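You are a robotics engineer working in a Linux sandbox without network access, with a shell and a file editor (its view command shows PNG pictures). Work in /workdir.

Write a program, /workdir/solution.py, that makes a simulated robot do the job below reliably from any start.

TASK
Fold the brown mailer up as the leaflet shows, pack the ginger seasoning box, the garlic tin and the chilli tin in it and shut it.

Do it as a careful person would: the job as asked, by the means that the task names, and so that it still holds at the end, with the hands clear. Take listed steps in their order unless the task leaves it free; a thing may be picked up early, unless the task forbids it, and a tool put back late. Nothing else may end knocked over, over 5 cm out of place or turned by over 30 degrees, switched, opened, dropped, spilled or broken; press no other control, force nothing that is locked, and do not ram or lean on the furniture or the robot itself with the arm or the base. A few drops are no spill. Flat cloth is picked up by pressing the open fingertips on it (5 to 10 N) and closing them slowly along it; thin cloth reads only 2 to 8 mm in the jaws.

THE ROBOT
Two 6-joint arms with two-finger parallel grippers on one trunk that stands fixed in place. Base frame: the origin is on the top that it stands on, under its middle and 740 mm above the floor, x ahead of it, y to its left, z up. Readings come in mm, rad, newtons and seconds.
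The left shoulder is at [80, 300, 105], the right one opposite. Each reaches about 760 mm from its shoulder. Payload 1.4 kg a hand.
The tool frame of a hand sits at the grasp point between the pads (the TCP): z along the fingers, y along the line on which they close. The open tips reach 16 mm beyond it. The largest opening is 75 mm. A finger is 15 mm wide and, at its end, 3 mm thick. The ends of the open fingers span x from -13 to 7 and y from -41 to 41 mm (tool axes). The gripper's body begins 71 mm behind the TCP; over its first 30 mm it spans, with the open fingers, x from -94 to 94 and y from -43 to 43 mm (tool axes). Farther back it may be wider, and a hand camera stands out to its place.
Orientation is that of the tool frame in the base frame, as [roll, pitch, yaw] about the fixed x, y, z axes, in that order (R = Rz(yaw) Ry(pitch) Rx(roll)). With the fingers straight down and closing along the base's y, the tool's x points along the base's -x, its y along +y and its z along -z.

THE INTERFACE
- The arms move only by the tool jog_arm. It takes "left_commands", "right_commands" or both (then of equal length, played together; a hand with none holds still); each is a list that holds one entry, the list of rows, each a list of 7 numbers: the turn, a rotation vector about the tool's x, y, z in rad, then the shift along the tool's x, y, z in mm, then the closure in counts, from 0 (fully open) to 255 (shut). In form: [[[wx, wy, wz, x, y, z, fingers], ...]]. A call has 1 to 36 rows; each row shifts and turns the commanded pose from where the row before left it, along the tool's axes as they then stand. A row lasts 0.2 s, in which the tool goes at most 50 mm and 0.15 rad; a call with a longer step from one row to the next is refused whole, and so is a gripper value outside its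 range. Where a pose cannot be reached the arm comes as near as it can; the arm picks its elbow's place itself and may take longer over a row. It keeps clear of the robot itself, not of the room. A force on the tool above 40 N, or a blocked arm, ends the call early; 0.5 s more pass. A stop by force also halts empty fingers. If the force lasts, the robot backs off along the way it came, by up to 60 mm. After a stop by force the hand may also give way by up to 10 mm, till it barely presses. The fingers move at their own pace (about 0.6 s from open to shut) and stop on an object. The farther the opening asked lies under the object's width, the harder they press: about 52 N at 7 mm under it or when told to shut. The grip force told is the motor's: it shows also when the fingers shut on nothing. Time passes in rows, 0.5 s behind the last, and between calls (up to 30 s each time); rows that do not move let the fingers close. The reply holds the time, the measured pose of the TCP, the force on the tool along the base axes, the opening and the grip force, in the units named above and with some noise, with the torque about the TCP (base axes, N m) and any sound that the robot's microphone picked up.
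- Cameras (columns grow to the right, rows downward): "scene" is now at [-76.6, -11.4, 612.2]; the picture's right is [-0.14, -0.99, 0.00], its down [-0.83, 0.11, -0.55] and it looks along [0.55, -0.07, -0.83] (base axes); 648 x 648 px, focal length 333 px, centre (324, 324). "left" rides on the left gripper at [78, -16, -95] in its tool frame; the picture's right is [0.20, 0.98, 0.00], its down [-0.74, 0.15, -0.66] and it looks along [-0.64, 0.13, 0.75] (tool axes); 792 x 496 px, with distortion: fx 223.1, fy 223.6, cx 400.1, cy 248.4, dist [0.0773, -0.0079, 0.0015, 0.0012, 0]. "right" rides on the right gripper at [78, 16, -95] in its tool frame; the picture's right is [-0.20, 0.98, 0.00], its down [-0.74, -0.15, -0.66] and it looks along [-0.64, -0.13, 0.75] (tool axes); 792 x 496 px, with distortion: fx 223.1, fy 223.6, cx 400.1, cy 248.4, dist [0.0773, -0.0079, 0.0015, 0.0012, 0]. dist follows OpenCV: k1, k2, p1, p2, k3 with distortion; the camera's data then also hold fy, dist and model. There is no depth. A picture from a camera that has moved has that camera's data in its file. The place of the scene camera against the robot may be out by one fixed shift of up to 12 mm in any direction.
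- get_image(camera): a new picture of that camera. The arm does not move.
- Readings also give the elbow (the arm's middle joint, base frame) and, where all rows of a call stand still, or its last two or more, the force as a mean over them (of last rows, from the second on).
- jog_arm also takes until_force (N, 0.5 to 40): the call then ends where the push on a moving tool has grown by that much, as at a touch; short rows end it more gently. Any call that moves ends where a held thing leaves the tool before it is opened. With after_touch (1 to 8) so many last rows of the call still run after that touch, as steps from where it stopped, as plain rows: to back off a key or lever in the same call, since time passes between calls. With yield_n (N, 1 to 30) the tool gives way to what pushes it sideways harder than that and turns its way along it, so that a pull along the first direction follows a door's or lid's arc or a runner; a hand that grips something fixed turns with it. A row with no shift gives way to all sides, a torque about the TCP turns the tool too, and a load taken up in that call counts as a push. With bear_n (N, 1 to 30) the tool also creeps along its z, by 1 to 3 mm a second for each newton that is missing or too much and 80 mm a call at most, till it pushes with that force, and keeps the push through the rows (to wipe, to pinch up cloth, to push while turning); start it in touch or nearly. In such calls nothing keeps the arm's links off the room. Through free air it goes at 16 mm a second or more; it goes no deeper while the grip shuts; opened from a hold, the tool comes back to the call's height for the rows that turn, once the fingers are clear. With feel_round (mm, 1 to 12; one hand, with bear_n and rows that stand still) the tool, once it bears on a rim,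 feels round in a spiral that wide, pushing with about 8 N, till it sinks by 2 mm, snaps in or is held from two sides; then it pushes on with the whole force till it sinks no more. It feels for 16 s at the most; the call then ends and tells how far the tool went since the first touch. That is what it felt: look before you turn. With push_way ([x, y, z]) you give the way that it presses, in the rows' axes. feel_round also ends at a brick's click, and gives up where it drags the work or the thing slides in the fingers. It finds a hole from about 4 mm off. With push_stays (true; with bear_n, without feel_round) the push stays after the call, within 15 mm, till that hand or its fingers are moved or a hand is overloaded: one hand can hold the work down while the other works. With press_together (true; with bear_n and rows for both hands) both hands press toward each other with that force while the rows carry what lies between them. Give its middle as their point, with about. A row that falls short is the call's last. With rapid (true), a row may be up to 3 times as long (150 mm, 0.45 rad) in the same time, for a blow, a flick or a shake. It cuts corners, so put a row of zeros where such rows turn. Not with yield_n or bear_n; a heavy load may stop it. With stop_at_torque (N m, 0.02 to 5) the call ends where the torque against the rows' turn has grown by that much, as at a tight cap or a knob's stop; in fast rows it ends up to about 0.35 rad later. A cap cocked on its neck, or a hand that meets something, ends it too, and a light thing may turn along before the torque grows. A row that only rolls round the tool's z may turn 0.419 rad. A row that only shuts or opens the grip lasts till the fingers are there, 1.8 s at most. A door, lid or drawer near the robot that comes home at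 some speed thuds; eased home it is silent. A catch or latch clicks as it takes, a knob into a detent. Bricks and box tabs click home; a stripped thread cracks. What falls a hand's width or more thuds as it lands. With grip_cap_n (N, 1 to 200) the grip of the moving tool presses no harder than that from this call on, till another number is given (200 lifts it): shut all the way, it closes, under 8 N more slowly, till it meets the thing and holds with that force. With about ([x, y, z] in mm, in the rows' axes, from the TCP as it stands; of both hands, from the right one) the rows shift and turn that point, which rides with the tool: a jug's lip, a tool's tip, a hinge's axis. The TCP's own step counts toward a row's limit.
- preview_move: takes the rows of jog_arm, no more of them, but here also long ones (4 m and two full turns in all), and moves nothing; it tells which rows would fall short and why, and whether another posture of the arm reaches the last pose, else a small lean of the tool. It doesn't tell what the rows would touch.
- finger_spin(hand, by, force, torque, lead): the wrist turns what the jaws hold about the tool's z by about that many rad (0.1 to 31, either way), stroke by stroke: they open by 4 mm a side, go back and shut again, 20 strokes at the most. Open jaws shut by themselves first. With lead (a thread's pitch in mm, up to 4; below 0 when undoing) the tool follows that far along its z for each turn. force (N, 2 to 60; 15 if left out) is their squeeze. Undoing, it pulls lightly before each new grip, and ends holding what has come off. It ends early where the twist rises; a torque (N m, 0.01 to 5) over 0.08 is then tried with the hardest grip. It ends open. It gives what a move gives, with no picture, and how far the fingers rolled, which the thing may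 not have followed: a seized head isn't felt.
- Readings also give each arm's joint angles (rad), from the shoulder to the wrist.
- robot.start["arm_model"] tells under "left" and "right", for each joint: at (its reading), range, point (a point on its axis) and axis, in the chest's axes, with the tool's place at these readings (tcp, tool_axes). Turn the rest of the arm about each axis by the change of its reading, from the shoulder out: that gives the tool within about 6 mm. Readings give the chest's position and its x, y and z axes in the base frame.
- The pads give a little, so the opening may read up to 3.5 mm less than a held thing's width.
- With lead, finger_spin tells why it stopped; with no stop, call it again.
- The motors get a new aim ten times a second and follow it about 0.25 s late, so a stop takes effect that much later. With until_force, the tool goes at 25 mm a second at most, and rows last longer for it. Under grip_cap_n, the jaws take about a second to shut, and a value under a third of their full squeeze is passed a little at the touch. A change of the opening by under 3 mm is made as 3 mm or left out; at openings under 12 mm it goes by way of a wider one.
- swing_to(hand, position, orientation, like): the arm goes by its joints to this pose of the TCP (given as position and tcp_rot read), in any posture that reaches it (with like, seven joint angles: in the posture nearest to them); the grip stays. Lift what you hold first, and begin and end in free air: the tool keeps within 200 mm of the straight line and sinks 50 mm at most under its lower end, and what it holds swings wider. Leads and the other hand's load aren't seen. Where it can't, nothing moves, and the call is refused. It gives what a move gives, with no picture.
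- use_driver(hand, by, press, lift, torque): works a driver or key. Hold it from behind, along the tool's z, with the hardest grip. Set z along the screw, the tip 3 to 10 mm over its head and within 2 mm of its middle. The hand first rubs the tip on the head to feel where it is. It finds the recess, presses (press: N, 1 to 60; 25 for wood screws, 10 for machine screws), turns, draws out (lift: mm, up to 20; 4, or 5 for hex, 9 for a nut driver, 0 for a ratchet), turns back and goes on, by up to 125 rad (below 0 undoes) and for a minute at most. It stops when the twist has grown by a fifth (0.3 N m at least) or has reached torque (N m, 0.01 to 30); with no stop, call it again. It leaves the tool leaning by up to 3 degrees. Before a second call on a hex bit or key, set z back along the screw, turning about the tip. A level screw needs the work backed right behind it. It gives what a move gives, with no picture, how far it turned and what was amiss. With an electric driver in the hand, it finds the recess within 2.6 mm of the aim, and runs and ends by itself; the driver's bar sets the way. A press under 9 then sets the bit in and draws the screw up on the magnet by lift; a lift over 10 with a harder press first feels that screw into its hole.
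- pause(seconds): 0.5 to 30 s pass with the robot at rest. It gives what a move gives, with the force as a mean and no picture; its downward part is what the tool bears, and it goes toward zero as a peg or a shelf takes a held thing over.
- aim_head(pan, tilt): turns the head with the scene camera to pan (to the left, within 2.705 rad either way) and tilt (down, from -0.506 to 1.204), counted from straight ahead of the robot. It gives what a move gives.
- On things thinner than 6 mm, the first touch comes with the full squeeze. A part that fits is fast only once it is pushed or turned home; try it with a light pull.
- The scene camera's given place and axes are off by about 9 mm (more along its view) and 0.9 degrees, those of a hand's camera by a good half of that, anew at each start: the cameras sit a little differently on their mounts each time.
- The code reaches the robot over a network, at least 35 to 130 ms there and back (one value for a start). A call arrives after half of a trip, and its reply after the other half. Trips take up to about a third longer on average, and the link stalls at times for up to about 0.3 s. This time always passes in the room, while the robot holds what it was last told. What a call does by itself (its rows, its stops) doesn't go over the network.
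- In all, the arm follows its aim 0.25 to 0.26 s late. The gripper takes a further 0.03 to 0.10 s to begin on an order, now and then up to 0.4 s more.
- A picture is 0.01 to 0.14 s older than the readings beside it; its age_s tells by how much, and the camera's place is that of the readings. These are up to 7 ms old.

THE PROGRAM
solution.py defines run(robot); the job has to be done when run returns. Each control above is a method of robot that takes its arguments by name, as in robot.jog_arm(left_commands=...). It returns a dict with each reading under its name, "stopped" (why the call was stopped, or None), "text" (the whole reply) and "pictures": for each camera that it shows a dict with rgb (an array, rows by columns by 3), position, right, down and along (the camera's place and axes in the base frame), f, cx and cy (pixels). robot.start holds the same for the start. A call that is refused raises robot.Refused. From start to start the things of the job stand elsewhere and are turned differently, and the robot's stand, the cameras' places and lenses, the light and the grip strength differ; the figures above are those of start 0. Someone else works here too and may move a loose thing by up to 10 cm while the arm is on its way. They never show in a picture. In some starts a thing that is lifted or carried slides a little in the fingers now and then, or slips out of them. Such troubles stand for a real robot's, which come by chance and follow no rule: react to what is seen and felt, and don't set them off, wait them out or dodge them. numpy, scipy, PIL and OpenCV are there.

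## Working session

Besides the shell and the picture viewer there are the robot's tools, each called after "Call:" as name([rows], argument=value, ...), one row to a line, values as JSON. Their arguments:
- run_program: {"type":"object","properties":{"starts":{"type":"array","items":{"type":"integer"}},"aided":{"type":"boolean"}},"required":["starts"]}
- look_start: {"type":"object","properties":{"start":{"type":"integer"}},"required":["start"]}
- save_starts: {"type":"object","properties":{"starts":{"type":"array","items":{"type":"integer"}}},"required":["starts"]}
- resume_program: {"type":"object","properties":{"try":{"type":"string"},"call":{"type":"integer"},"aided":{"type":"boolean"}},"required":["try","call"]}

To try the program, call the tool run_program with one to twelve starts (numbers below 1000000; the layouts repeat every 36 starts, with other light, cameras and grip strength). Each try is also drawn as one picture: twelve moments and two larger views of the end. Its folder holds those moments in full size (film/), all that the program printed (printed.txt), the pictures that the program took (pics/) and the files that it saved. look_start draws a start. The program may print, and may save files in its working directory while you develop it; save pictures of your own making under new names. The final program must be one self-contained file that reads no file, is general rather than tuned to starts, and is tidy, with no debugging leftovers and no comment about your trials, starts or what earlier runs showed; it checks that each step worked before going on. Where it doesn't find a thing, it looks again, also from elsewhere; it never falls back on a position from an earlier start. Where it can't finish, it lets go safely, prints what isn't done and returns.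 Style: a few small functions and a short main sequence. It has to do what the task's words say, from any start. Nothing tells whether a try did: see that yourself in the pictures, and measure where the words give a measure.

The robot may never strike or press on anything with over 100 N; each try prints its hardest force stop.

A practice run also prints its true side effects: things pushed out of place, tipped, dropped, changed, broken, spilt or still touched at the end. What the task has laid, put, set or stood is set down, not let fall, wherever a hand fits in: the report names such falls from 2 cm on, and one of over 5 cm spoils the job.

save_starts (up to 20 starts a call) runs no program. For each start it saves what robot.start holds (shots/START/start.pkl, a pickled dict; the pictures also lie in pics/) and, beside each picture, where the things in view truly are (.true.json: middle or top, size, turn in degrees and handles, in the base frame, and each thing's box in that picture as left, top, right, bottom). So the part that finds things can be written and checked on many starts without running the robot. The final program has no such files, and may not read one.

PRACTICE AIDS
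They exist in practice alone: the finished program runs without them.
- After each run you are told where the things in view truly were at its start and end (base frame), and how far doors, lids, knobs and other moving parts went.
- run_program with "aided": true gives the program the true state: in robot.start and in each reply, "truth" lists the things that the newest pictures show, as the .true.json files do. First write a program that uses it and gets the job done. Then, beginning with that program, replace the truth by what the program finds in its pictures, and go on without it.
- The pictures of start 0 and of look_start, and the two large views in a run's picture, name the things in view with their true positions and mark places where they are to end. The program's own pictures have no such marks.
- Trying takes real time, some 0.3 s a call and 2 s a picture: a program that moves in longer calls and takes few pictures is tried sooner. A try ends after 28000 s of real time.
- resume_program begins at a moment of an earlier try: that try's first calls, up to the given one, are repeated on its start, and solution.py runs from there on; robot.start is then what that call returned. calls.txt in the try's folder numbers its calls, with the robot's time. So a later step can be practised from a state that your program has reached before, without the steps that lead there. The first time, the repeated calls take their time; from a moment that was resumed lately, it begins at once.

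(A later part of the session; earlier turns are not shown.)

```bash
cd /workdir; cat src/f_skills.py src/z_dev.py; cat spy.py
```

```text
# ---------------------------------------------------------------- handling
# At the folding place the front wall faces the robot, so v grows toward the right hand.

WALL = 63.5
SET = 28  # rows for which a fold is held, so that the card keeps it
SIGN = {'left': '-', 'right': '+'}


def backed(goal, by, way=None):
    """The same goal, drawn back along the fingers (or shifted along a way)."""
    p, R, opening = goal
    return p + by * (-R[:, 2] if way is None else way), R, opening


def room_for(arm, goals):
    return min(arm.joints(p, R)[1] for p, R, _ in goals)


def corner(R):
    """How far the middle of a leaning fingertip lies above its lower corner."""
    return 7 * abs(R[2, 0]) * Z


def outward(box, hand, degrees=0):
    """The level way from the box to a hand's side, or turned from there toward the front."""
    a = np.radians(degrees)
    return box.way(np.sin(a), -SIDE[hand] * np.cos(a), 0)


def stand_by(rig, box, *hands):
    """Takes hands to the side, where they are clear of the box and their cameras see it."""
    goals = {}
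    for hand in hands:
        out = outward(box, hand, 45)
        place = vec(max(box.middle[0] - 40, 240), SIDE[hand] * max(270 + SIDE[hand] * box.middle[1], 250), 170)
        goals[hand] = place, lean(-out, 10, out), OPEN
    rig.swing(goals, 120)


def hold(rig, hand, box, u, v, tilt, opening=SHUT, swivel=0):
    """Presses the base down with the fingertips, the hand leaning off to its own side."""
    arm, out = rig.arms[hand], outward(box, hand, swivel)
    R, point = lean(-out, tilt, out), box.at(u, -SIDE[hand] * v, CARD)
    goal = tip_at(point + corner(R), R, opening)
    rig.swing({hand: backed(backed(goal, 60), 60, Z)})
    rig.reach(hand, [backed(goal, 50, Z), backed(goal, 5, Z)], 3)
    rig.move({hand: [goal, arm.pressing(goal, -18 * Z, point)]}, 5)
    return goal


def let_go(rig, hand, goal):
    rig.move({hand: [backed(goal, 3, Z)]}, 8)
    rig.move({hand: [backed(goal, 50, Z), backed(backed(goal, 70), 70, Z)]})


def lever(rig, hand, box, panel, along, R, lean_in):
    """One fingertip presses into the crease, the other shuts on the flap's edge, and the hand leans in."""
    arm, (_, point, flat, _) = rig.arms[hand], PANELS[panel]
    way = box.way(*flat)
    pivot = box.at(*(point - 2 * flat)[:2] + along * abs(flat[1::-1]), CARD)
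    inner = -np.sign(R[:, 1] @ way)

    def on_pivot(angle, opening, up=0):
        return tip_at(pivot + corner(R) + up * Z, turn(np.cross(way, Z), angle) @ R, opening, inner)

    def pressing(angle, gap, opening):
        return *arm.pressing(on_pivot(angle, gap), -18 * Z, pivot)[:2], opening

    wide = min(WALL * np.cos(np.radians(box[panel])) + 10, OPEN)
    rig.swing({hand: on_pivot(-2, wide, 70)})
    rig.reach(hand, [on_pivot(-2, wide, 4)], 1.5)
    rig.move({hand: [on_pivot(-2, wide), pressing(-2, wide, wide)]}, 5)
    rig.play({hand: [(arm.aim, SHUT)]}, hold=4, grip_cap_n=22)
    gap = arm.gap
    lean_in *= gap > 15
    rig.move({hand: [pressing(a, gap, SHUT) for a in np.linspace(0, lean_in, 6)[1:]]}, 20)
    arm.opening = wide = min(gap + 12, OPEN)
    rig.move({hand: [on_pivot(lean_in, wide, 3), on_pivot(lean_in / 2, OPEN, 12), on_pivot(0, OPEN, 80)]},
             grip_cap_n=200)


def fold_back(rig, box):
    """The left hand forks the overhanging lid and lifts it; then it grips it and bears the back wall down."""
    arm, inward = rig.arms['left'], box.way(0, 1, 0)

    def fork(back, lid, opening, clear=0, v=-86, push=0, press=0):
        state = box.bent({'back': back, 'lid': lid})
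        up, along = state.way(0, 0, 1, 'lid'), state.way(1, 0, 0, 'lid')
        point = state.at(-146, v, -clear, 'lid')
        R = frame(inward + along * np.interp(back, (0, 100), (0, 0.5))
                  + up * np.interp(back, (0, 105, 160), (-0.36, 0, 0.45)), along)
        return arm.pressing(tip_at(point, R, opening, -np.sign(R[:, 1] @ up)), push * up - press * Z, point)

    holder = hold(rig, 'right', box, 25, 25, 45, swivel=45)
    start = box['back']
    rig.swing({'left': backed(fork(start, 0, 70, 14, -185), 60, Z)})
    rig.move({'left': [fork(start, 0, 70, 14, -185), fork(start, 0, 70, 14)]}, 20)
    rig.move({'left': [fork(a, 5, np.interp(a, (0, 100), (70, 20)), push=a / 45)
                       for a in np.linspace(start, 105, 9)]}, 22)
    rig.move({'left': [fork(112, -12, SHUT, push=3)]}, 5, hold=4, grip_cap_n=25)
    rig.move({'left': [fork(124, -22, SHUT, push=4)]}, 10)
    rig.move({'left': [fork(124, -22, SHUT, push=2.5, press=4)]}, 10)
    let_go(rig, 'right', holder)
    stand_by(rig, box, 'right')
    rig.move({'left': [fork(back, -20, SHUT, push=1, press=press) for back, press in ((134, 6), (142, 12), (147, 24), (151, 32))]}, 8, hold=SET)
    rig.move({'left': [fork(back, lid, SHUT) for back, lid in ((140, -20), (125, -12), (105, -5), (94, 0))]}, 15)
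    rig.move({'left': [fork(92, 0, 50, 25), fork(92, 0, 50, 25, -190)]}, grip_cap_n=200)


def on_front(rig, hand, box, angle, opening, press=0):
    """The goal that has the top of the front wall between the fingers, with the hand leaning off to its side."""
    state, out = box.bent({'front': angle}), outward(box, hand)
    R = frame(state.way(-1, 0, 0, 'front') - out * np.tan(np.radians(34)), out)
    point = state.at(95, -SIDE[hand] * 52, CARD / 2, 'front')
    return rig.arms[hand].pressing(tip_at(point, R, opening), -press * Z, point)


def grip_front(rig, hand, box, angle):
    """Holds the mailer by its front wall, at the given angle, and presses it on the table."""
    goal = on_front(rig, hand, box, box['front'], 40)
    rig.swing({hand: backed(goal, 90, Z)}, 130)
    rig.reach(hand, [goal], 3)
    rig.move({hand: [on_front(rig, hand, box, box['front'], SHUT)]}, hold=3)
    tilt_front(rig, hand, box, angle)


def tilt_front(rig, hand, box, angle):
    rig.move({hand: [on_front(rig, hand, box, a, SHUT, 10) for a in np.linspace(box['front'], angle, 3)]}, 8)
    box['front'] = angle


def release_front(rig, hand, box):
    goal = on_front(rig, hand, box, box['front'], 40)
    rig.move({hand: [(*goal[:2], SHUT), goal, backed(goal, 90, Z)]}, 20)


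def fold_front_ear(rig, box, hand):
    """One finger leads the ear round its crease; then the jaws press it toward the wall."""
    s, out = -SIDE[hand], outward(box, hand)
    inward, down = box.way(0, 0, 1, 'front'), box.way(-1, 0, 0, 'front')

    def path(tilt, slant):
        def at(n, e, opening):
            R = frame(down - out * np.tan(np.radians(tilt)) + inward * np.tan(np.radians(slant)), out)
            return tip_at(box.at(86, s * (95 + e), n, 'front'), R, opening, np.sign(R[:, 1] @ inward))

        return [backed(at(-26, 36, SHUT), 70, Z), at(-26, 36, SHUT), at(0, 36, SHUT), at(24, 27, 26), at(36, 2, 44),
                at(34, -24, 38), at(26, -30, 27), at(44, -26, 46), at(56, 0, 58), backed(at(56, 10, 60), 80, Z)]

    goals = rig.choose(hand, [path(tilt, slant) for slant in (0, -10, -18) for tilt in (20, 10, 30)])
    rig.swing({hand: goals[0]}, 130)
    rig.move({hand: goals[1:7]}, 12, hold=SET)
    rig.move({hand: goals[7:]}, 18)


def fold_back_ear(rig, box, hand):
    """A fingertip sweeps a back ear in and well past square."""
    arm, s, ear = rig.arms[hand], -SIDE[hand], 'back ear' + SIGN[hand]

    def path(first):
        def on_ear(angle, off=0, push=0):
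            state = box.bent({ear: angle})
            out = outward(box, hand, np.interp(angle, (40, 140), (first, 40)))
            R = lean(-out, 56, np.cross(out, Z) * s)
            point = state.at(-71, s * 137, -6 - off, ear)
            return arm.pressing(tip_at(point, R, SHUT), push * state.way(0, 0, 1, ear), point)

        start = min(box[ear], 90)
        return ([backed(on_ear(start, 18), 70), on_ear(start, 18)]
                + [on_ear(a, push=a / 90) for a in np.linspace(start, 150, 8)]
                + [on_ear(a) for a in (125, 95, 65)] + [backed(on_ear(60, 8), 70)])

    goals = rig.choose(hand, map(path, (0, 10, 20, 30)))
    rig.swing({hand: goals[0]})
    rig.move({hand: goals[1:10]}, 16, hold=SET)
    rig.move({hand: goals[10:]}, 20)


def raise_back(rig, box, hand):
    """A fingertip behind the root of a wing nudges the back wall upright."""
    def path(swivel):
        out = outward(box, hand, swivel)
        R = lean(-out, 45, np.cross(out, Z) * -SIDE[hand])

        def behind(angle, v, off):
            state = box.bent({'back': angle, 'lid': 0})
            return tip_at(state.at(-160, -SIDE[hand] * v, -6 - off, 'lid'), R, SHUT)

        start = behind(box['back'], 175, 25)
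        return [backed(start, 30), behind(box['back'], 98, 25), behind(80, 98, 0), behind(97, 98, 0),
                behind(70, 98, 15), behind(70, 180, 15)]

    goals = rig.choose(hand, map(path, (0, 10, 20)))
    rig.swing({hand: goals[0]}, 130)
    rig.move({hand: goals[:4]}, 15, hold=2)
    rig.move({hand: goals[4:]}, 20)


def roll_side(rig, box, hand):
    """A finger gets under a side flap and raises it, the jaws roll it over, and the palm presses its tabs home."""
    s, arm = -SIDE[hand], rig.arms[hand]
    out, back = outward(box, hand), box.way(-1, 0, 0)

    def at(v, h, tilt, opening=SHUT, push=(0, 0)):
        R = turn(np.cross(-out, Z), tilt) @ lean(back, np.interp(tilt, (0, 45), (20, 0)), -back)
        point = box.at(4, s * v, h)
        goal = tip_at(point + corner(R), R, opening, -np.sign(R[:, 1] @ out))
        return arm.pressing(goal, -push[0] * out - push[1] * Z, point)

    def astride(angle, radius, outer_v, outer_h, push):
        v, h = 98 - radius * np.sin(np.radians(angle)), 65 + radius * np.cos(np.radians(angle))
        return at(v, h, np.degrees(np.arctan2(h - outer_h, outer_v - v)), np.hypot(outer_v - v, h - outer_h), push)

    def jaws(u, h, slant, opening, v=95, press=0):
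        R = lean(back, slant, -back)
        return arm.pressing(tip_at(box.at(u, s * v, h) + corner(R), R, opening), -press * Z, box.at(20, s * 95, 66))

    rig.swing({hand: at(250, 70, 50)})
    rig.reach(hand, [at(250, 7, 50)], 2)
    rig.move({hand: [at(212, 7, 50)]}, 12)
    rig.move({hand: [at(98 + r * np.cos(np.radians(a)), r * np.sin(np.radians(a)), 50, push=(a / 50, 0))
                     for a, r in ((12, 100), (25, 98), (38, 97), (50, 96))]
              + [at(135, 88, 50, 44, (1, 0)), at(100, 94, 50, 50, (1, 0))]}, 15)
    rig.move({hand: [astride(25, 29, 112, 56, (2, 0)), astride(50, 30, 107, 52, (3, 2)),
                     astride(75, 32, 105, 50, (2, 3)), astride(100, 34, 104, 48, (1, 4)),
                     astride(125, 36, 104, 42, (0, 4)), astride(140, 40, 104, 36, (0, 3))]}, 8, hold=SET)
    rig.move({hand: [jaws(4, 28, 20, 42, 83), jaws(4, 20, 20, 30, 89), jaws(4, 20, 20, 14), jaws(4, 21, 20, 9)]}, 5, hold=3)
    rig.move({hand: [jaws(4, 22, 20, 18), jaws(-20, 22, 35, 18), jaws(-43, 24, 48, 18)]}, 8)
    rig.move({hand: [jaws(-43, 22, 48, 12), jaws(-43, 13, 48, 12), jaws(-43, 12, 48, 12, press=12)]}, 4, hold=3)
    rig.move({hand: [jaws(-43, 22, 48, 12), jaws(-43, 24, 48, 30), jaws(-20, 100, 40, 30)]}, 15)


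# ---------------------------------------------------------------- shutting

def fold_tuck(rig, box, hand):
    """The jaws take the tuck flap by its corner and turn it about its crease."""
    arm, s, out = rig.arms[hand], -SIDE[hand], outward(box, hand)

    def path(slant, back):
        def at(tuck, opening, lid=box['lid']):
            state = box.bent({'lid': lid, 'tuck': tuck})
            down = state.way(1, 0, 0, 'tuck')
            R = frame(-out + down * np.tan(np.radians(slant)), down)
            return tip_at(state.at(-256, s * 58, CARD / 2, 'tuck'), R, opening)

        start, lid = box['tuck'], box['lid']
        return ([backed(at(start, 50), 70), at(start, 50), at(start, SHUT)]
                + [at(a, SHUT, np.interp(a, (0, 125), (lid, back))) for a in np.linspace(start, 125, 8)[1:]]
                + [at(a, SHUT, np.interp(a, (70, 125), (lid, back))) for a in (100, 75)]
                + [at(72, 40), backed(at(72, 40), 70)])

    goals = rig.choose(hand, [path(slant, back) for slant in (30, 20, 40, 10) for back in (box['lid'], -22)])
    rig.swing({hand: goals[0]}, 150)
    rig.move({hand: goals[:3]}, 20, hold=3)
    rig.move({hand: goals[3:10]}, 22, hold=SET)
    rig.move({hand: goals[10:]}, 22)


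def fold_wing(rig, box, hand, squeeze=17):
    """One finger leads a wing round its crease; then the jaws press it toward the lid."""
    s, out = -SIDE[hand], outward(box, hand)
    inward, down = box.way(0, 0, 1, 'lid'), box.way(1, 0, 0, 'lid')

    def path(tilt):
        R = frame(-out + down * np.tan(np.radians(tilt)), down)

        def at(n, e, opening):
            return tip_at(box.at(-160, s * (87.4 + e), n, 'lid'), R, opening, np.sign(R[:, 1] @ inward))

        return [at(-28, 90, SHUT), at(-28, 36, SHUT), at(0, 36, SHUT), at(30, 28, 32), at(42, 2, 50),
                at(36, -24, 42), at(squeeze, -32, squeeze), at(44, -28, 48), at(64, 0, 68), at(64, 70, 68)]

    goals = rig.choose(hand, map(path, (35, 45, 25)))
    rig.swing({hand: goals[0]}, 130)
    rig.move({hand: goals[1:7]}, 12, hold=SET)
    rig.move({hand: goals[7:]}, 18)


def on_lid(box, angle, u, v, clear=0):
    """A point over the outside of the lid when that leans forward by an angle from upright."""
    return box.bent({'lid': angle + 90 - box['back']}).at(u, v, -clear, 'lid')


def lower_lid(rig, box, hand):
    """A fingertip folds the lid down, which takes the wings into the box."""
    out, v = outward(box, hand), -SIDE[hand] * 20
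    start = box['back'] + box['lid'] - 90

    def path(swivel):
        R = lean(-out, swivel, out)
        behind = tip_at(on_lid(box, start, -208, v, 28), R, SHUT)
        return [backed(behind, 70, Z), behind] + [tip_at(on_lid(box, a, -208, v, 5), R, SHUT)
                                                  for a in (*np.linspace(start, 76, 8), 55, 35)]

    goals = rig.choose(hand, map(path, (25, 35, 45)))
    rig.swing({hand: goals[0]}, 220)
    rig.move({hand: goals[1:10]}, 10, hold=SET // 2)
    rig.move({hand: goals[10:] + [backed(goals[-1], 50, Z)]}, 15)


def shut_lid(rig, box, hand):
    """One finger bears on the lid while the other keeps the tuck flap in; then the lid is pressed home."""
    arm, out, v = rig.arms[hand], outward(box, hand), -SIDE[hand] * 15
    start = box['back'] + box['lid'] - 90

    def path(swivel):
        def between(rear, front, press=0):
            across = unit(front - rear)
            R = frame(across * across[2] - Z - out * np.tan(np.radians(swivel)), out)
            goal = tip_at((rear + front) / 2 + corner(R), R, min(np.linalg.norm(front - rear), OPEN))
            return arm.pressing(goal, -press * Z, rear)

        def astride(angle, tuck, radius):
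            state = box.bent({'lid': angle + 90 - box['back'], 'tuck': tuck})
            return between(on_lid(box, angle, -200, v), state.at(-230 - radius, v, 0, 'tuck'), 1)

        def bearing(angle, press):
            rear = on_lid(box, angle, -200, v)
            return between(rear, rear + box.way(1, 0, 0) * 62, press)

        first = astride(start, box['tuck'], 38)
        return [backed(first, 50, Z), backed(first, 8, Z), first, astride(start + 3, 95, 35), astride(52, 120, 31),
                astride(61, 120, 29), astride(70, 110, 27), bearing(72, 1), bearing(82, 2), bearing(91, 8),
                bearing(84, 0), backed(bearing(84, 0), 70, Z)]

    goals = rig.choose(hand, map(path, (20, 30, 10)))
    rig.swing({hand: goals[0]}, 180)
    rig.reach(hand, goals[1:2], 1.5)
    rig.move({hand: goals[2:10]}, 6, hold=SET)
    rig.move({hand: goals[10:]}, 12)


# ---------------------------------------------------------------- packing

BOARD_TOP = 8.0


def pack(rig, box, thing):
    """The left hand takes one of the goods from the board and sets it down in its place in the box."""
    arm, (point, width, along) = rig.arms['left'], thing
    return

def I(v): return '('+','.join(str(int(round(x))) for x in v)+')'
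"""Development harness: logs every call, keeps pictures with their arm states, checkpoints."""
import os, sys, pickle, time, traceback, copy
import lib
from lib import *
np.set_printoptions(precision=1,suppress=True,linewidth=220)
import re
_m=re.search(r'start(\d+)',os.getcwd()); START=int(_m.group(1)) if _m else -1
def I(v): return '('+','.join(str(int(round(x))) for x in v)+')'
TN={'front wall':'front','back wall':'back','lid':'lid','tuck flap':'tuck'}
for s,n in(('right','+'),('left','-')):
    TN.update({s+' front ear':'front ear'+n,s+' back ear':'back ear'+n,s+' outer wall':'outer'+n,s+' wall top':'top'+n,s+' inner wall':'inner'+n,s+' lid wing':'wing'+n,s+' wing':'wing'+n})
SH={n:(''.join(w[0] for w in n.rstrip('+-').split()) if 'ear' in n else n.rstrip('+-')[:2])+(n[-1] if n[-1] in '+-' else '') for n in NAMES}
class Spy:
    def __init__(s,robot):
        s.robot=robot; s.start=robot.start; s.Refused=robot.Refused; s.n=0; s.truth={}; s.fresh=set(); s.raw=open('raw.pkl','ab'); s.rig=None; s.clock=0; s.f=open('log.txt','a'); s.note(s.start); s.t0=time.time()
    def note(s,r):
        if r.get('truth') is not None:
            s.fresh={TN.get(t['name'].replace('brown mailer ','')) for t in r['truth']}
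            for t in r['truth']: s.truth[t['name'].replace('brown mailer ','')]=t
        s.clock=r.get('clock',s.clock)
    def __getattr__(s,name):
        def call(**k):
            r=getattr(s.robot,name)(**k); s.n+=1; s.note(r)
            pickle.dump((s.n,name,k,{a:b for a,b in r.items() if a!='pictures'},{h:(a.told,a.aim) for h,a in s.rig.arms.items()} if s.rig else None),s.raw); s.raw.flush()
            extra=[l[:150] for l in r['text'].split('\n') if l and not l.startswith(('clock','left_','right_','chest','head pan')) and 'joints allow' not in l and 'stops so far' not in l and 'as much as was asked' not in l and 'picture' not in l.lower()[:40] and not l.startswith('stopped in')]
            if extra and name!='get_image' and not r['text'].startswith('every'): s.log('   TEXT',extra)
            return r
        return call
    def log(s,*a): print(*a,file=s.f,flush=True)
    def true_state(s):
        b=s.truth.get('brown mailer'); st=np.zeros(19)
        if b: st[:3]=*b['centre'][:2],b['yaw']-90
        for n,t in s.truth.items():
            if n in TN and 'now' in t: st[2+NAMES.index(TN[n])]=t['now']
        return st
    def ang(s):
        b=s.truth.get('brown mailer')
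        if not b: return ''
        return f"T{I(b['centre'])}{(b['yaw']-90)%360:.0f}"+(f" t{b['tilt']}" if b['tilt'] else '')+' '+show(s.true_state(),s.fresh)
def show(st,fresh=NAMES): return ' '.join(f"{SH[n]}{'=' if n in fresh else '?'}{a:.0f}" for n,a in zip(NAMES[1:],st[3:]) if abs(a)>1.4)
class DRig(Rig):
    tag=''; loud=True
    def play(s,plans,**k):
        goal={h:s.arms[h].pose(p[-1][0])[0] for h,p in plans.items()}
        r=Rig.play(s,plans,**k)
        if s.loud or r:
            o=f"#{s.robot.n} {s.tag}"
            for h in plans:
                a=s.arms[h]; p,R=a.pose(); o+=f" {h[0].upper()}{I(p+R[:,2]*TIP)} e{I(p-goal[h])} F{I(a.force)} g{a.gap:.0f}"
            s.robot.log(o,'STOP '+r[:60] if r else '','|',s.robot.ang())
        return r
    def view(s,camera):
        v=Rig.view(s,camera); os.makedirs('v',exist_ok=True)
        w=copy.copy(v); w.light=w.brown=None; w.rgb=cv2.imencode('.png',v.rgb)[1]; w.hidden=cv2.imencode('.png',v.hidden)[1]
        w.truth=s.robot.true_state(); w.all=dict(s.robot.truth); w.camera=camera; w.tag=s.tag; w.arms=copy.deepcopy(s.arms); w.box=copy.deepcopy(getattr(s,'box',None))
        pickle.dump(w,open(f'v/{s.robot.n:04d}.pkl','wb'))
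        return v
    def say(s,*a): s.robot.log(f'#{s.robot.n} t={s.robot.clock:.0f}',*a,'|',s.robot.ang())
    def mark(s,name):
        d={k:v for k,v in s.__dict__.items() if k not in('robot','move')}
        pickle.dump((d,s.robot.n,s.robot.truth),open(f'mark_{name}.pkl','wb')); s.say('MARK',name)
def load_view(f):
    w=pickle.load(open(f,'rb')); hid=cv2.imdecode(w.hidden,0)
    v=View(dict(rgb=cv2.imdecode(w.rgb,1),f=w.f[0],fy=w.f[1],cx=w.centre[0],cy=w.centre[1],dist=w.lens),w.place,w.axes,w.arms.values())
    for k in('truth','all','camera','tag','arms','box'): setattr(v,k,getattr(w,k))
    return v
def begin(robot,mark=None):
    spy=Spy(robot)
    if mark:
        d,n,truth=pickle.load(open(mark,'rb')); rig=DRig.__new__(DRig); rig.__dict__.update(d); rig.robot=spy; spy.n=n; spy.truth={**truth,**spy.truth}
    else: rig=DRig(spy)
    spy.rig=rig
    return rig
def guarded(f):
    def run(robot):
        try: f(robot)
        except Exception: print(traceback.format_exc()[-700:])
    return run
def draw(view,state,k=1,mask=.0):
    im=(view.rgb*(1-mask*view.hidden[...,None])).astype(np.uint8); im=cv2.resize(im,None,fx=k,fy=k,interpolation=cv2.INTER_CUBIC)
    if state is not None:
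        _,_,px,_,oc=outline(view,state)
        for p,o in zip(px,oc): cv2.circle(im,tuple(np.int32(((p+.5)*k-.5)*16).tolist()),14,(0,80,255) if o else (255,0,0),-1,cv2.LINE_AA,4)
    return im
def resume(robot,mark):
    rig=begin(robot,mark)
    for a in rig.arms.values():
        if not hasattr(a,'trim'): a.trim=np.zeros(6)
        if not hasattr(a,'slack'): a.slack=False
    rig.clicks=0
    if not hasattr(rig,'off'):
        rig.off=rig.box.state[:3]-rig.robot.true_state()[:3]; rig.off[2]=(rig.off[2]+180)%360-180
        if getattr(lib,'DRY',0): rig.off*=0
    if getattr(lib,'DRY',0):
        for h,a in rig.arms.items(): robot.P[h]=[*a.told,a.opening]
    return rig
def sync(rig,box,cam='scene'):
    if cam: rig.view(cam)
    if getattr(lib,'DRY',0): return True
    box.state[:]=rig.robot.true_state(); box.state[:3]+=rig.off; box.state[2]%=360
    return True
def stepwise(rig,pics=()):
    mv=DRig.move; n=[0]
    def move(paths,pace=30,**k):
        (h,gs),=paths.items()
        for x in gs:
            r=mv(rig,{h:[x]},pace,**k); n[0]+=1
            if n[0] in pics: rig.view('scene')
        return r
    rig.move=move
```

```bash
cd /workdir; cat sim/replica.py; cat /tmp/t11.py; cat /tmp/k1.py; cat runs/042_start20/solution.py
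```

```text
"""Local MuJoCo stand-in for the robot and the mailer (development only)."""
import sys,pickle,copy; sys.path.insert(0,'/workdir')
import mujoco, lib
from lib import *
from scipy.spatial import ConvexHull
import selfcol
K=vec(250,330,330,16,15,9); DT=0.002
def f(*a): return ' '.join(f'{x:.6g}' for x in np.ravel(a))
def mm(*a): return f(np.ravel(a)/1000)
def arm_xml(h,err):
    s=-SIDE[h]; j=lambda i,ax,ref=0: f'<joint name="{h}{i}" axis="{f(ax)}" ref="{ref}" armature="{.1 if i<3 else .004}" damping="{K[i]*.05}" frictionloss="{K[i]*FRICTION[i]}"/>'
    I=lambda m:f'<inertial pos="0 0 0" mass="{m}" diaginertia="{f([m*.002]*3)}"/>'
    G='class="g"'; fing=''
    for sg,n in((1,'a'),(-1,'b')):
        fing+=f'<body name="{h}{n}" gravcomp="1">{I(.05)}<joint name="{h}{n}" type="slide" axis="0 {sg} 0" range="-0.0005 0.0375" damping="40" armature=".2"/><geom name="{h}_tip{n}" class="pad" mesh="tip{n}"/><geom name="{h}_root{n}" class="pad" mesh="root{n}"/></body>'
    cy=16*s
    return f'''<body pos="{mm(base_of(h)+err[:3])}" gravcomp="1">{I(1)}<joint name="{h}sag" type="slide" axis="0 0 1" stiffness="6000" damping="200"/>
<body gravcomp="1">{I(.5)}{j(0,Z*s)}<body pos=".02 0 0" gravcomp="1">{I(.5)}{j(1,Y)}<geom name="{h}_upper" {G} type="capsule" fromto="0 0 0 0 0 .264" size=".04"/>
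<body pos="0 0 .264" gravcomp="1">{I(.5)}{j(2,Y,np.pi/2)}<geom name="{h}_fore" {G} type="capsule" fromto="0 0 .03 .245 0 .06" size=".035"/>
<body pos=".245 0 .06" gravcomp="1">{I(.3)}{j(3,Y)}<geom name="{h}_link" {G} type="capsule" fromto="0 0 0 .074 0 0" size=".033"/><geom name="{h}_m5" {G} type="box" pos=".074 0 .06" size=".03 .03 .03"/>
<body pos=".074 0 0" gravcomp="1">{I(.3)}{j(4,-Z*s,np.pi/2)}<body gravcomp="1">{I(.3)}{j(5,X*s)}
<body name="{h}" pos="{mm(rot(Y*np.pi/2)@(-WRIST+err[3:6]))}" quat="{f(Rotation.from_matrix(rot(Y*np.pi/2)@rot(np.radians(err[6:]))).as_quat()[[3,0,1,2]])}" gravcomp="1">{I(.1)}
<geom name="{h}_body" {G} type="box" pos="{mm(-42,0,-80)}" size="{mm(48,44,13)}"/><geom name="{h}_motor" {G} type="cylinder" pos="{mm(-44,0,-120)}" size=".031 .04"/>
<geom name="{h}_cam" {G} type="box" pos="{mm(80,cy,-98)}" size="{mm(13,13,13)}"/><geom name="{h}_stick" {G} type="capsule" fromto="{mm(-15,cy*.4,-125,78,cy,-100)}" size=".005"/>
{fing}</body></body></body></body></body></body></body></body>'''
def model_xml(P):
    assets=''
    for sg,n in((1,'a'),(-1,'b')):
        ring=lambda z,x0,t:[(x,sg*y,z) for x in(x0,7 if z<10 else 4) for y in(0,t)]
        assets+=f'<mesh name="tip{n}" vertex="{mm(ring(16,-2,3)+ring(-14,-26,3+30*P["slope"]))}"/><mesh name="root{n}" vertex="{mm(ring(-14,-26,3+30*P["slope"])+ring(-58,-80,3+66*P["slope"]))}"/>'
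    def panel(n):
        nonlocal assets
        parent,pt,way,o=PANELS[n]; o=o.copy()
        if n.startswith('inner'): o[:,1]=o[:,1].clip(-230,230)
        if 'ear' in n: o[:,0]=np.sign(o[:,0])*abs(o[:,0]).clip(60.1)
        if n=='base': o[:,1]=o[:,1].clip(-97,97); o[:,0]=o[:,0].clip(-55.2,55.2)
        o=o[ConvexHull(o).vertices]; assets+=f'<mesh name="{n}" vertex="{mm([(*p,z) for p in o for z in (0,3)])}"/>'
        kids=''.join(panel(c) for c in NAMES if PANELS[c][0]==n)
        g=f'<geom name="{n}" class="card" mesh="{n}"/>'
        if not parent: return f'<body name="base"><freejoint name="base"/>{g}{kids}</body>'
        t=np.cross(way,Z)[:2]; on=o[abs((o-pt[:2])@way[:2])<1]@t; k=P['k']*np.ptp(on)/1000*(P['kt'] if n[:3] in('top','inn') else P['ke'] if 'ear' in n else 1)
        return f'<body name="{n}"><joint name="{n}" pos="{mm(pt)}" axis="{f(way[1],-way[0],0)}" stiffness="{k}" damping="{k*.04}" frictionloss="{k*np.radians(8)}" solimpfriction=".9999 .9999 .001" solreffriction=".004 1" armature="2e-5" range="-2.5 3.1"/>{g}{kids}</body>'
    box=panel('base'); arms=''.join(arm_xml(h,P['err'][h]) for h in HANDS)
    act=''.join(f'<position joint="{h}{i}" kp="{K[i]}"/>' for h in HANDS for i in range(6))+''.join(f'<position name="{h}{n}" joint="{h}{n}" kp="15000" forcelimited="true" forcerange="-52 52"/>' for h in HANDS for n in 'ab')
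    eq=''.join(f'<joint joint1="{h}a" joint2="{h}b" solref=".004 1" solimp=".99 .999 .001"/>' for h in HANDS)
    return f'''<mujoco><compiler angle="radian"/><option timestep="{DT}" integrator="implicitfast" cone="elliptic" impratio="5" iterations="30" noslip_iterations="2"><flag multiccd="enable"/></option>
<default><geom solref=".004 1" solimp=".98 .995 .001"/><default class="g"><geom contype="1" conaffinity="6" friction="{P['body']}" priority="2"/></default><default class="pad"><geom type="mesh" contype="1" conaffinity="6" friction="{P['pad']} .004" condim="4" priority="2"/></default>
<default class="card"><geom type="mesh" contype="2" conaffinity="7" density="150" friction="{P['card']}"/></default></default>
<asset>{assets}</asset><worldbody><geom name="table" type="box" contype="4" conaffinity="3" priority="1" friction="{P['table']}" pos="{mm(P['edge']-500,0,-20)}" size=".5 .8 .02"/>{arms}{box}</worldbody><equality>{eq}</equality><actuator>{act}</actuator></mujoco>'''
START=pickle.load(open('/workdir/shots/20/start.pkl','rb'))
class Sim:
    class Refused(Exception): pass
    def __init__(s,seed=0,noise=1.0,**over):
        r=s.rng=np.random.default_rng(seed); u=lambda a,b:(a+b)/2+noise*r.uniform(-1,1)*(b-a)/2
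        s.noise=noise; s.P=P=dict(kt=u(1.8,2.8),ke=1,grip=u(.36,.44),k=u(.6,.9),pad=u(.6,1.1),body=.7,card=u(.4,.7),table=u(.35,.75),edge=u(335,450),slope=u(.27,.38),err={h:noise*r.normal(0,[.7,.7,.5,.7,.7,.3,.3,.3,.3]) for h in HANDS}); P.update(over)
        m=s.m=mujoco.MjModel.from_xml_string(model_xml(P)); d=s.d=mujoco.MjData(m)
        s.qa={h:np.array([m.joint(f'{h}{i}').qposadr[0] for i in range(6)]) for h in HANDS}
        s.ha=np.array([m.joint(n).qposadr[0] for n in NAMES[1:]]); s.creep=np.zeros(16); s.hi=np.zeros(16); s.lo=np.zeros(16); s.b0=m.joint('base').qposadr[0]
        s.cmd={}; s.grip={}; s.cap={}; s.target={}; s.ga={}; s.latched=set(); s.film=[]; s.bumps={}; s.fmax=0; s.n=0; s.tag=''
        s.owner=np.array([0 if m.geom(i).name.startswith('left_') else 1 if m.geom(i).name.startswith('right_') else -1 for i in range(m.ngeom)])
        for i,h in enumerate(HANDS):
            p,R=vec(300,300*SIDE[h],300),lean(X,45,-X); s.cmd[h]=(p,R); q=ik(h,p,R)[0]; d.qpos[s.qa[h]]=q; d.ctrl[6*i:6*i+6]=q; s.target[h]=q
            s.grip[h]=s.ga[h]=75.; s.cap[h]=52*P['grip']
            for n in 'ab': d.joint(h+n).qpos=.0375; d.actuator(h+n).ctrl=.0375
        s.put(230,0,180)
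    def put(s,x,y,front,peaks={}):
        a=np.radians(front)/2; s.d.qpos[s.b0:s.b0+7]=x/1e3,y/1e3,0.0002,np.cos(a),0,0,np.sin(a)
        for n,p in peaks.items():
            i=NAMES.index(n)-1; s.hi[i]=p; s.d.qpos[s.ha[i]]=np.radians(min(.51*p-1,83))
        s.plastic(); mujoco.mj_forward(s.m,s.d); s.start=dict(START,**s.reply())
    def angles(s): return np.degrees(s.d.qpos[s.ha])
    def state(s):
        b=s.d.body('base'); R=b.xmat.reshape(3,3); return np.r_[b.xpos[:2]*1e3,np.degrees(np.arctan2(R[1,0],R[0,0]))%360,s.angles()]
    def plastic(s):
        a=s.angles(); s.hi=np.maximum(s.hi,a); s.lo=np.minimum(s.lo,a)
        s.creep+=(np.minimum(.83*a-39,76.5)-s.creep).clip(0)*.02/2.5
        rest=np.maximum((.51*s.hi-8).clip(0,76.5),s.creep)+(.51*s.lo+8).clip(None,0)*(s.hi<40)
        for sd in '+-':
            i=[NAMES.index(n+sd)-1 for n in('outer','top','inner')]
            if sd not in s.latched and abs(a[i].sum()-270)<4 and a[i[0]]>85:
                s.latched.add(sd)
                for n in('outer','top','inner'): s.m.joint(n+sd).stiffness[:]*=10; s.m.joint(n+sd).damping[:]*=10
            if sd in s.latched: rest[i]=90
        s.m.qpos_spring[s.ha]=np.radians(rest)
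    def forces(s):
        F=np.zeros((2,3)); w=np.zeros(6); c=s.d.contact; o=s.owner[c.geom]
        for i in np.flatnonzero(o.max(1)>=0):
            mujoco.mj_contactForce(s.m,s.d,i,w); g=c.frame[i].reshape(3,3).T@w[:3]; k=int(o[i,1]>=0); F[o[i,k]]+=g*(1 if k else -1)
            a,b=s.m.geom(c.geom[i,k]).name,s.m.geom(c.geom[i,1-k]).name
            if w[0]>.3 and '_tip' not in a and '_root' not in a: key=a[0].upper()+a[a.index('_'):]+':'+b; s.bumps[key]=max(s.bumps.get(key,0),w[0])
        return F
    def tick(s):
        d=s.d
        for i,h in enumerate(HANDS):
            d.ctrl[6*i:6*i+6]+=(s.target[h]-d.ctrl[6*i:6*i+6])*.12
            s.ga[h]+=np.clip(s.grip[h]-s.ga[h],-2.5,2.5)
            for n in 'ab': a=s.m.actuator(h+n); a.forcerange[:]=-s.cap[h],52; d.ctrl[a.id]=(s.ga[h]-(8 if s.ga[h]<.5 else 0))/2000
        mujoco.mj_step(s.m,d,10); s.plastic(); s.n+=1
        if s.n%10==0: s.film.append((s.tag,d.geom_xpos.copy(),d.geom_xmat.copy()))
    def reading(s,h): return fk(h,s.d.qpos[s.qa[h]])[:2]
    def reply(s,stopped=None):
        r=dict(text='',stopped=stopped,clock=s.d.time); F=s.forces()
        for i,h in enumerate(HANDS):
            p,R=s.reading(h); r[h+'_position']=p; r[h+'_tcp_rot']=Rotation.from_matrix(R).as_euler('xyz')
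            r[h+'_finger_gap']=max(0,2000*s.d.joint(h+'a').qpos[0]-.7); r[h+'_wrist_force']=F[i]+s.rng.normal(0,1.2*s.noise,3); r[h+'_wrist_torque']=np.zeros(3)
        return r
    def jog_arm(s,until_force=None,grip_cap_n=None,**k):
        rows={h:k[h+'_commands'][0] for h in HANDS if h+'_commands' in k}; stopped=None; F0=s.F=s.forces()
        for h in rows:
            if grip_cap_n: s.cap[h]=min(grip_cap_n,52)*s.P['grip']
        for i in range(len(next(iter(rows.values())))):
            old=dict(s.cmd); n=10
            for h in rows:
                assert np.linalg.norm(rows[h][i][:3])<.15 and np.linalg.norm(rows[h][i][3:6])<50
                s.grip[h]=75*(1-rows[h][i][6]/255)
                if until_force: n=max(n,int(np.linalg.norm(rows[h][i][3:6])*2))
            for t in range(1,n+1):
                for h in rows:
                    r=np.array(rows[h][i][:6])*t/n; p,R=old[h]; s.cmd[h]=(p+R@r[3:],R@rot(r[:3]))
                    if t%2==0: s.target[h]=ik(h,*s.cmd[h])[0]
                s.tick()
                if t%2==0:
                    F=s.F=.5*s.F+.5*s.forces(); big=np.linalg.norm(F,axis=1).max(); s.fmax=max(s.fmax,big)
                    if big>40: stopped='force'
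                    if until_force and max(np.linalg.norm((F-F0)[HANDS.index(h)]) for h in rows)>until_force: stopped='touch'
                    if stopped: break
            if stopped:
                for h in rows: s.cmd[h]=s.reading(h); s.target[h]=ik(h,*s.cmd[h])[0]
                break
        for _ in range(30): s.tick()
        return s.reply(stopped)
    def pause(s,seconds):
        for _ in range(int(seconds*50)): s.tick()
        return s.reply()
    def aim_head(s,**k): return s.reply()
    def preview_move(s,**k): return selfcol.preview(s.cmd,k)
    def shapes(s):
        if not hasattr(s,'_sh'):
            s._sh=[]; m=s.m
            for i in range(m.ngeom):
                g=m.geom(i); z=g.size; t=g.type[0]; ring=np.array([(np.cos(a),np.sin(a),0) for a in np.arange(10)*np.pi/5])*z[0]
                if t==7: k=g.dataid[0]; v=m.mesh_vert[m.mesh_vertadr[k]:][:m.mesh_vertnum[k]].astype(float)
                elif t==6: v=np.array([(a,b,c) for a in(-1,1) for b in(-1,1) for c in(-1,1)])*z
                else: v=np.r_[ring+Z*z[1],ring-Z*z[1]]
                H=ConvexHull(v); n=g.name
                col=(225,225,225) if n=='table' else (90,110,170) if n.startswith('left_') else (100,160,100) if n.startswith('right_') else (235,150,90) if 'ear' in n else (200,120,160) if 'wing' in n else (230,200,110) if n[:3] in('inn','top','tuc') else (205,165,115)
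                s._sh.append((n,v,H.equations,H.simplices,col))
        return s._sh
    def draw(s,frame=-1,az=200,el=30,span=420,size=330,centre=None):
        tag,xp,xm=s.film[frame]; e=vec(np.cos(np.radians(az))*np.cos(np.radians(el)),np.sin(np.radians(az))*np.cos(np.radians(el)),np.sin(np.radians(el)))
        r=unit(np.cross(Z,e)); A=np.array([r,np.cross(r,e),e]); c=vec(*s.state()[:2],55) if centre is None else vec(*centre); k=size/span
        im=np.full((size,size,3),255,np.uint8); zb=np.full((size,size),-1e9); ids=np.full((size,size),-1); yy,xx=np.mgrid[:size,:size]
        for i,(n,v,eq,tri,col) in enumerate(s.shapes()):
            if n.endswith(('upper','fore')): continue
            R=A@xm[i].reshape(3,3); w=(v@R.T*1e3+A@(xp[i]*1e3-c))*k+(size/2,size/2,0)
            for t,q in zip(tri,eq):
                nn=R@q[:3]
                if nn[2]<1e-3: continue
                mk=np.zeros((size,size),np.uint8); cv2.fillConvexPoly(mk,np.int32(w[t,:2]*16),1,shift=4); mk=mk>0
                z=(w[t[0],2]-((xx[mk]-w[t[0],0])*nn[0]+(yy[mk]-w[t[0],1])*nn[1])/nn[2]).clip(w[t,2].min(),w[t,2].max()); ok=z>zb[mk]; a,b=yy[mk][ok],xx[mk][ok]
                zb[a,b]=z[ok]; im[a,b]=np.array(col)*(.55+.45*abs(nn@unit(vec(.3,-.5,.8)))); ids[a,b]=i
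        im[1:,1:][(ids[1:,1:]!=ids[:-1,1:])|(ids[1:,1:]!=ids[1:,:-1])]=40
        cv2.putText(im,f'{frame} {tag}',(3,12),0,.4,(200,0,0),1); return im
    def sheet(s,frames,cols=4,views=({},),out='/workdir/out/a.png'):
        from PIL import Image
        ims=[s.draw(fr,**v) for v in views for fr in frames]
        while len(ims)%cols: ims.append(ims[0]*0+255)
        Image.fromarray(np.vstack([np.hstack(ims[i:i+cols]) for i in range(0,len(ims),cols)])).save(out)
def I(v): return '('+','.join(str(int(round(x))) for x in v)+')'
SH={n:(''.join(w[0] for w in n.rstrip('+-').split()) if 'ear' in n else n.rstrip('+-')[:2])+(n[-1] if n[-1] in '+-' else '') for n in NAMES}
def show(st): return I(st[:3])+' '+' '.join(f"{SH[n]}={a:.0f}" for n,a in zip(NAMES[1:],st[3:]) if abs(a)>2.5)
class SRig(Rig):
    loud=False
    def __init__(s,sim):
        Rig.__init__(s,sim)
        for a in s.arms.values(): a.set_error(np.r_[np.zeros(8),2.5,np.zeros(6)])
    def play(s,plans,**k):
        r=Rig.play(s,plans,**k); sim=s.robot
        if s.loud or (r and r!='touch' and s.loud is not None):
            o=f'{len(sim.film)-1} {sim.tag}'
            for h in plans: a=s.arms[h]; p,R=a.pose(); o+=f" {h[0].upper()}{I(p+R[:,2]*TIP)} e{I(p-a.goal[0])} F{I(a.force)} g{a.gap:.0f}"
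            print(o,r or '','|',show(sim.state()),' '.join(f'{k}{v:.0f}' for k,v in sim.bumps.items())); sim.bumps={}
        return r
    def say(s,*a):
        sim=s.robot
        if s.loud is not None: print(len(sim.film)-1,*a,'|',show(sim.state()),' '.join(f'{k}{v:.0f}' for k,v in sim.bumps.items())); sim.bumps={}
def look(rig,box,*a,**k):
    sim=rig.robot
    if not isinstance(sim,Sim): return True
    box.state[:]=sim.state()+sim.noise*sim.rng.normal(0,np.r_[1,1,.4,np.ones(16)*1.5]); return True
lib.look=look
def fresh(seed=0,noise=1.0,pose=(230,0,180),peaks={},**over):
    sim=Sim(seed,noise,**over); sim.put(*pose,peaks); sim.pause(.5); rig=SRig(sim); box=Box(*pose); look(rig,box); return sim,rig,box

class Ideal:
    """no physics: perfect tracking, records joint room and nearness to the mast"""
    def __init__(s):
        s.P={h:[vec(300,300*SIDE[h],300),lean(X,45,-X),75] for h in HANDS}; s.start=dict(START,**s.out()); s.clear(); s.film=[0]; s.tag=''; s.bumps={}
    def clear(s): s.room={h:(9,0) for h in HANDS}; s.mast=999; s.base=999; s.t=0
    def out(s):
        r=dict(text='',stopped=None)
        for h,(p,R,g) in s.P.items(): r.update({h+'_position':p,h+'_tcp_rot':Rotation.from_matrix(R).as_euler('xyz'),h+'_finger_gap':max(g,20),h+'_wrist_force':np.zeros(3)})
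        return r
    def jog_arm(s,**k):
        s.t+=.6+.2*max(len(k.get(h+'_commands',[[]])[0]) for h in HANDS)
        for h in HANDS:
            for row in k.get(h+'_commands',[[]])[0]:
                p,R,g=s.P[h]; p=p+R@row[3:6]; R=R@rot(row[:3]); s.P[h]=[p,R,75*(1-row[6]/255)]
                q,room=ik(h,p,R); s.room[h]=min(s.room[h],(room,int(np.minimum(q-Q_LOW,Q_HIGH-q).argmin())+1))
                pts=[p+R@a for a in(Z*16,WRIST,vec(80,0,-95))]; s.mast=min(s.mast,selfcol.body_gap(h,p,R)); s.base=min(s.base,selfcol.hand_gap(s.P['left'][:2],s.P['right'][:2]))
        return s.out()
    def aim_head(s,**k): return s.out()
    def preview_move(s,**k): return selfcol.preview(s.P,k)
def kin(skill,angles={},poses=((245,-20),(295,0),(345,0),(245,-100),(295,-120),(345,-120))):
    for x,y in poses:
        r=Ideal(); rig=Rig(r)
        for a in rig.arms.values(): a.set_error(np.r_[np.zeros(8),2.5,np.zeros(6)])
        box=Box(x,y,180).bent(angles); stand_by(rig,box,*HANDS); r.clear(); e=''
        try: skill(rig,box)
        except Failed as x_: e=str(x_)
        print(e and f'[{x},{y}: {e[4:9]}{e[e.find(chr(91)):] if chr(91) in e else chr(63)}]' or ''.join(f'{h[0]}{r.room[h][0]:.2f}j{r.room[h][1]} ' for h in HANDS if r.room[h][0]<9)+f'B{r.mast:.0f} H{r.base:.0f}',end=' | ')
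    print(f't{r.t:.0f}')
def contacts(sim,hand='right'):
    """contacts of a hand: panel, flat place on it, place in the tool frame, force"""
    d,m=sim.d,sim.m; b=d.body(hand); R=b.xmat.reshape(3,3); w=np.zeros(6); o={}
    for i,c in enumerate(d.contact):
        n=[m.geom(g).name for g in c.geom]; k=[x.startswith(hand) for x in n]
        if sum(k)!=1: continue
        mujoco.mj_contactForce(m,d,i,w); j=k.index(False); pb=d.body(m.geom(c.geom[j]).bodyid[0])
        if w[0]>.2: o.setdefault((n[j],n[1-j][-4:]),[]).append((w[0],pb.xmat.reshape(3,3).T@(c.pos-pb.xpos)*1e3,R.T@(c.pos-b.xpos)*1e3))
    return ' '.join(f"{k[0]}/{k[1]}:{I(max(v,key=lambda a:a[0])[1][:2])}t{I(max(v,key=lambda a:a[0])[2])}N{sum(a[0] for a in v):.0f}" for k,v in o.items())
import sys; sys.path.insert(0,'/workdir/sim')
from replica import *
seed=int(sys.argv[1]) if len(sys.argv)>1 else 0; noise=float(sys.argv[2]) if len(sys.argv)>2 else 0
def plastic(s):
    a=s.angles(); s.hi=np.maximum(s.hi,a)
    s.creep+=((.63*a-14.5)-s.creep).clip(0)*.02/1.5
    rest=np.maximum((.51*s.hi-8).clip(0),s.creep)
    for n in NAMES[1:]:
        if n[:3] in('out','top','inn','fro','bac'): rest[NAMES.index(n)-1]=89.5
    s.m.qpos_spring[s.ha]=np.radians(rest)
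Sim.plastic=plastic
sim=Sim(seed,noise,edge=385)
for n in NAMES[1:]:
    if n[:3] in('out','top','inn','fro','bac'): j=sim.m.joint(n); j.stiffness[:]*=15; j.damping[:]*=10; sim.d.qpos[j.qposadr[0]]=np.radians(89.5)
sim.m.body('base').mass[:]+=.08
sim.d.qpos[sim.m.joint('lid').qposadr[0]]=np.radians(-7)
sim.put(280,0,180); sim.pause(.5); rig=SRig(sim); box=Box(280,0,180); look(rig,box); rig.loud=len(sys.argv)<2
def step(tag,f,*a):
    sim.tag=tag; f(rig,box,*a); stand_by(rig,box,a[0]); look(rig,box); rig.say(tag)
stand_by(rig,box,*HANDS)
for h in ('left','right'):
    o=OTHER[h]; sim.tag='grip'; grip_front(rig,o,box,89); look(rig,box)
    if h=='left': step('tuck',fold_tuck,h)
    step('wing',fold_wing,h); release_front(rig,o,box); stand_by(rig,box,o); look(rig,box)
step('lower',lower_lid,'left'); step('shut',shut_lid,'left')
pickle.dump(sim.film,open('/tmp/film.pkl','wb'))
import sys; sys.path.insert(0,'/workdir/sim')
from replica import *
A={'front':88,'back':88,'lid':-8}
PS=((245,-20),(265,-50),(295,0),(295,-50),(345,0),(345,-50),(295,-80))
for h in HANDS:
    print(h)
    for f,B,hd in ((roll_side,{},1),(fold_tuck,{},0),(fold_wing,{'tuck':70},1),(lower_lid,{'tuck':70},0),(shut_lid,{'tuck':70,'lid':46},0)):
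        def sk(r,b):
            if hd: grip_front(r,OTHER[h],b,88)
            r.robot.clear(); f(r,b,h)
        print(f.__name__[-9:],end=' '); kin(sk,{**A,**B},PS)
import sys; sys.path.insert(0,'/workdir')
from spy import *
@guarded
def run(robot):
    rig=resume(robot,f'/workdir/runs/021_start20/mark_levered.pkl'); box=rig.box; sync(rig,box)
    def step(tag,f,*a):
        rig.tag=tag; r=f(rig,box,*a); return r
    def see(h,n=None): stand_by(rig,box,h); sync(rig,box,h); sync(rig,box); n and rig.mark(n)
    stand_by(rig,box,*HANDS)
    step('back',fold_back); see('left'); see('right','back')
    for h in ('right','left'):
        o=OTHER[h]; rig.tag='grip'; grip_front(rig,o,box,78); sync(rig,box)
        step('fe',fold_front_ear,h); see(h); step('be',fold_back_ear,h); see(h,'ears'+h)
        if h=='right': release_front(rig,o,box); see(o)
    for h in ('left','right'):
        o=OTHER[h]
        if h=='right': rig.tag='grip'; grip_front(rig,o,box,89); sync(rig,box)
        else: step('raise',raise_back,h); see(h); tilt_front(rig,o,box,89); sync(rig,box)
        rig.mark('ready'+h)
        step('roll',roll_side,h); sync(rig,box); rig.view(h); rig.mark('rolled'+h); step('seat',seat_side,h); see(h)
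        release_front(rig,o,box); see(o,'seated'+h)
```

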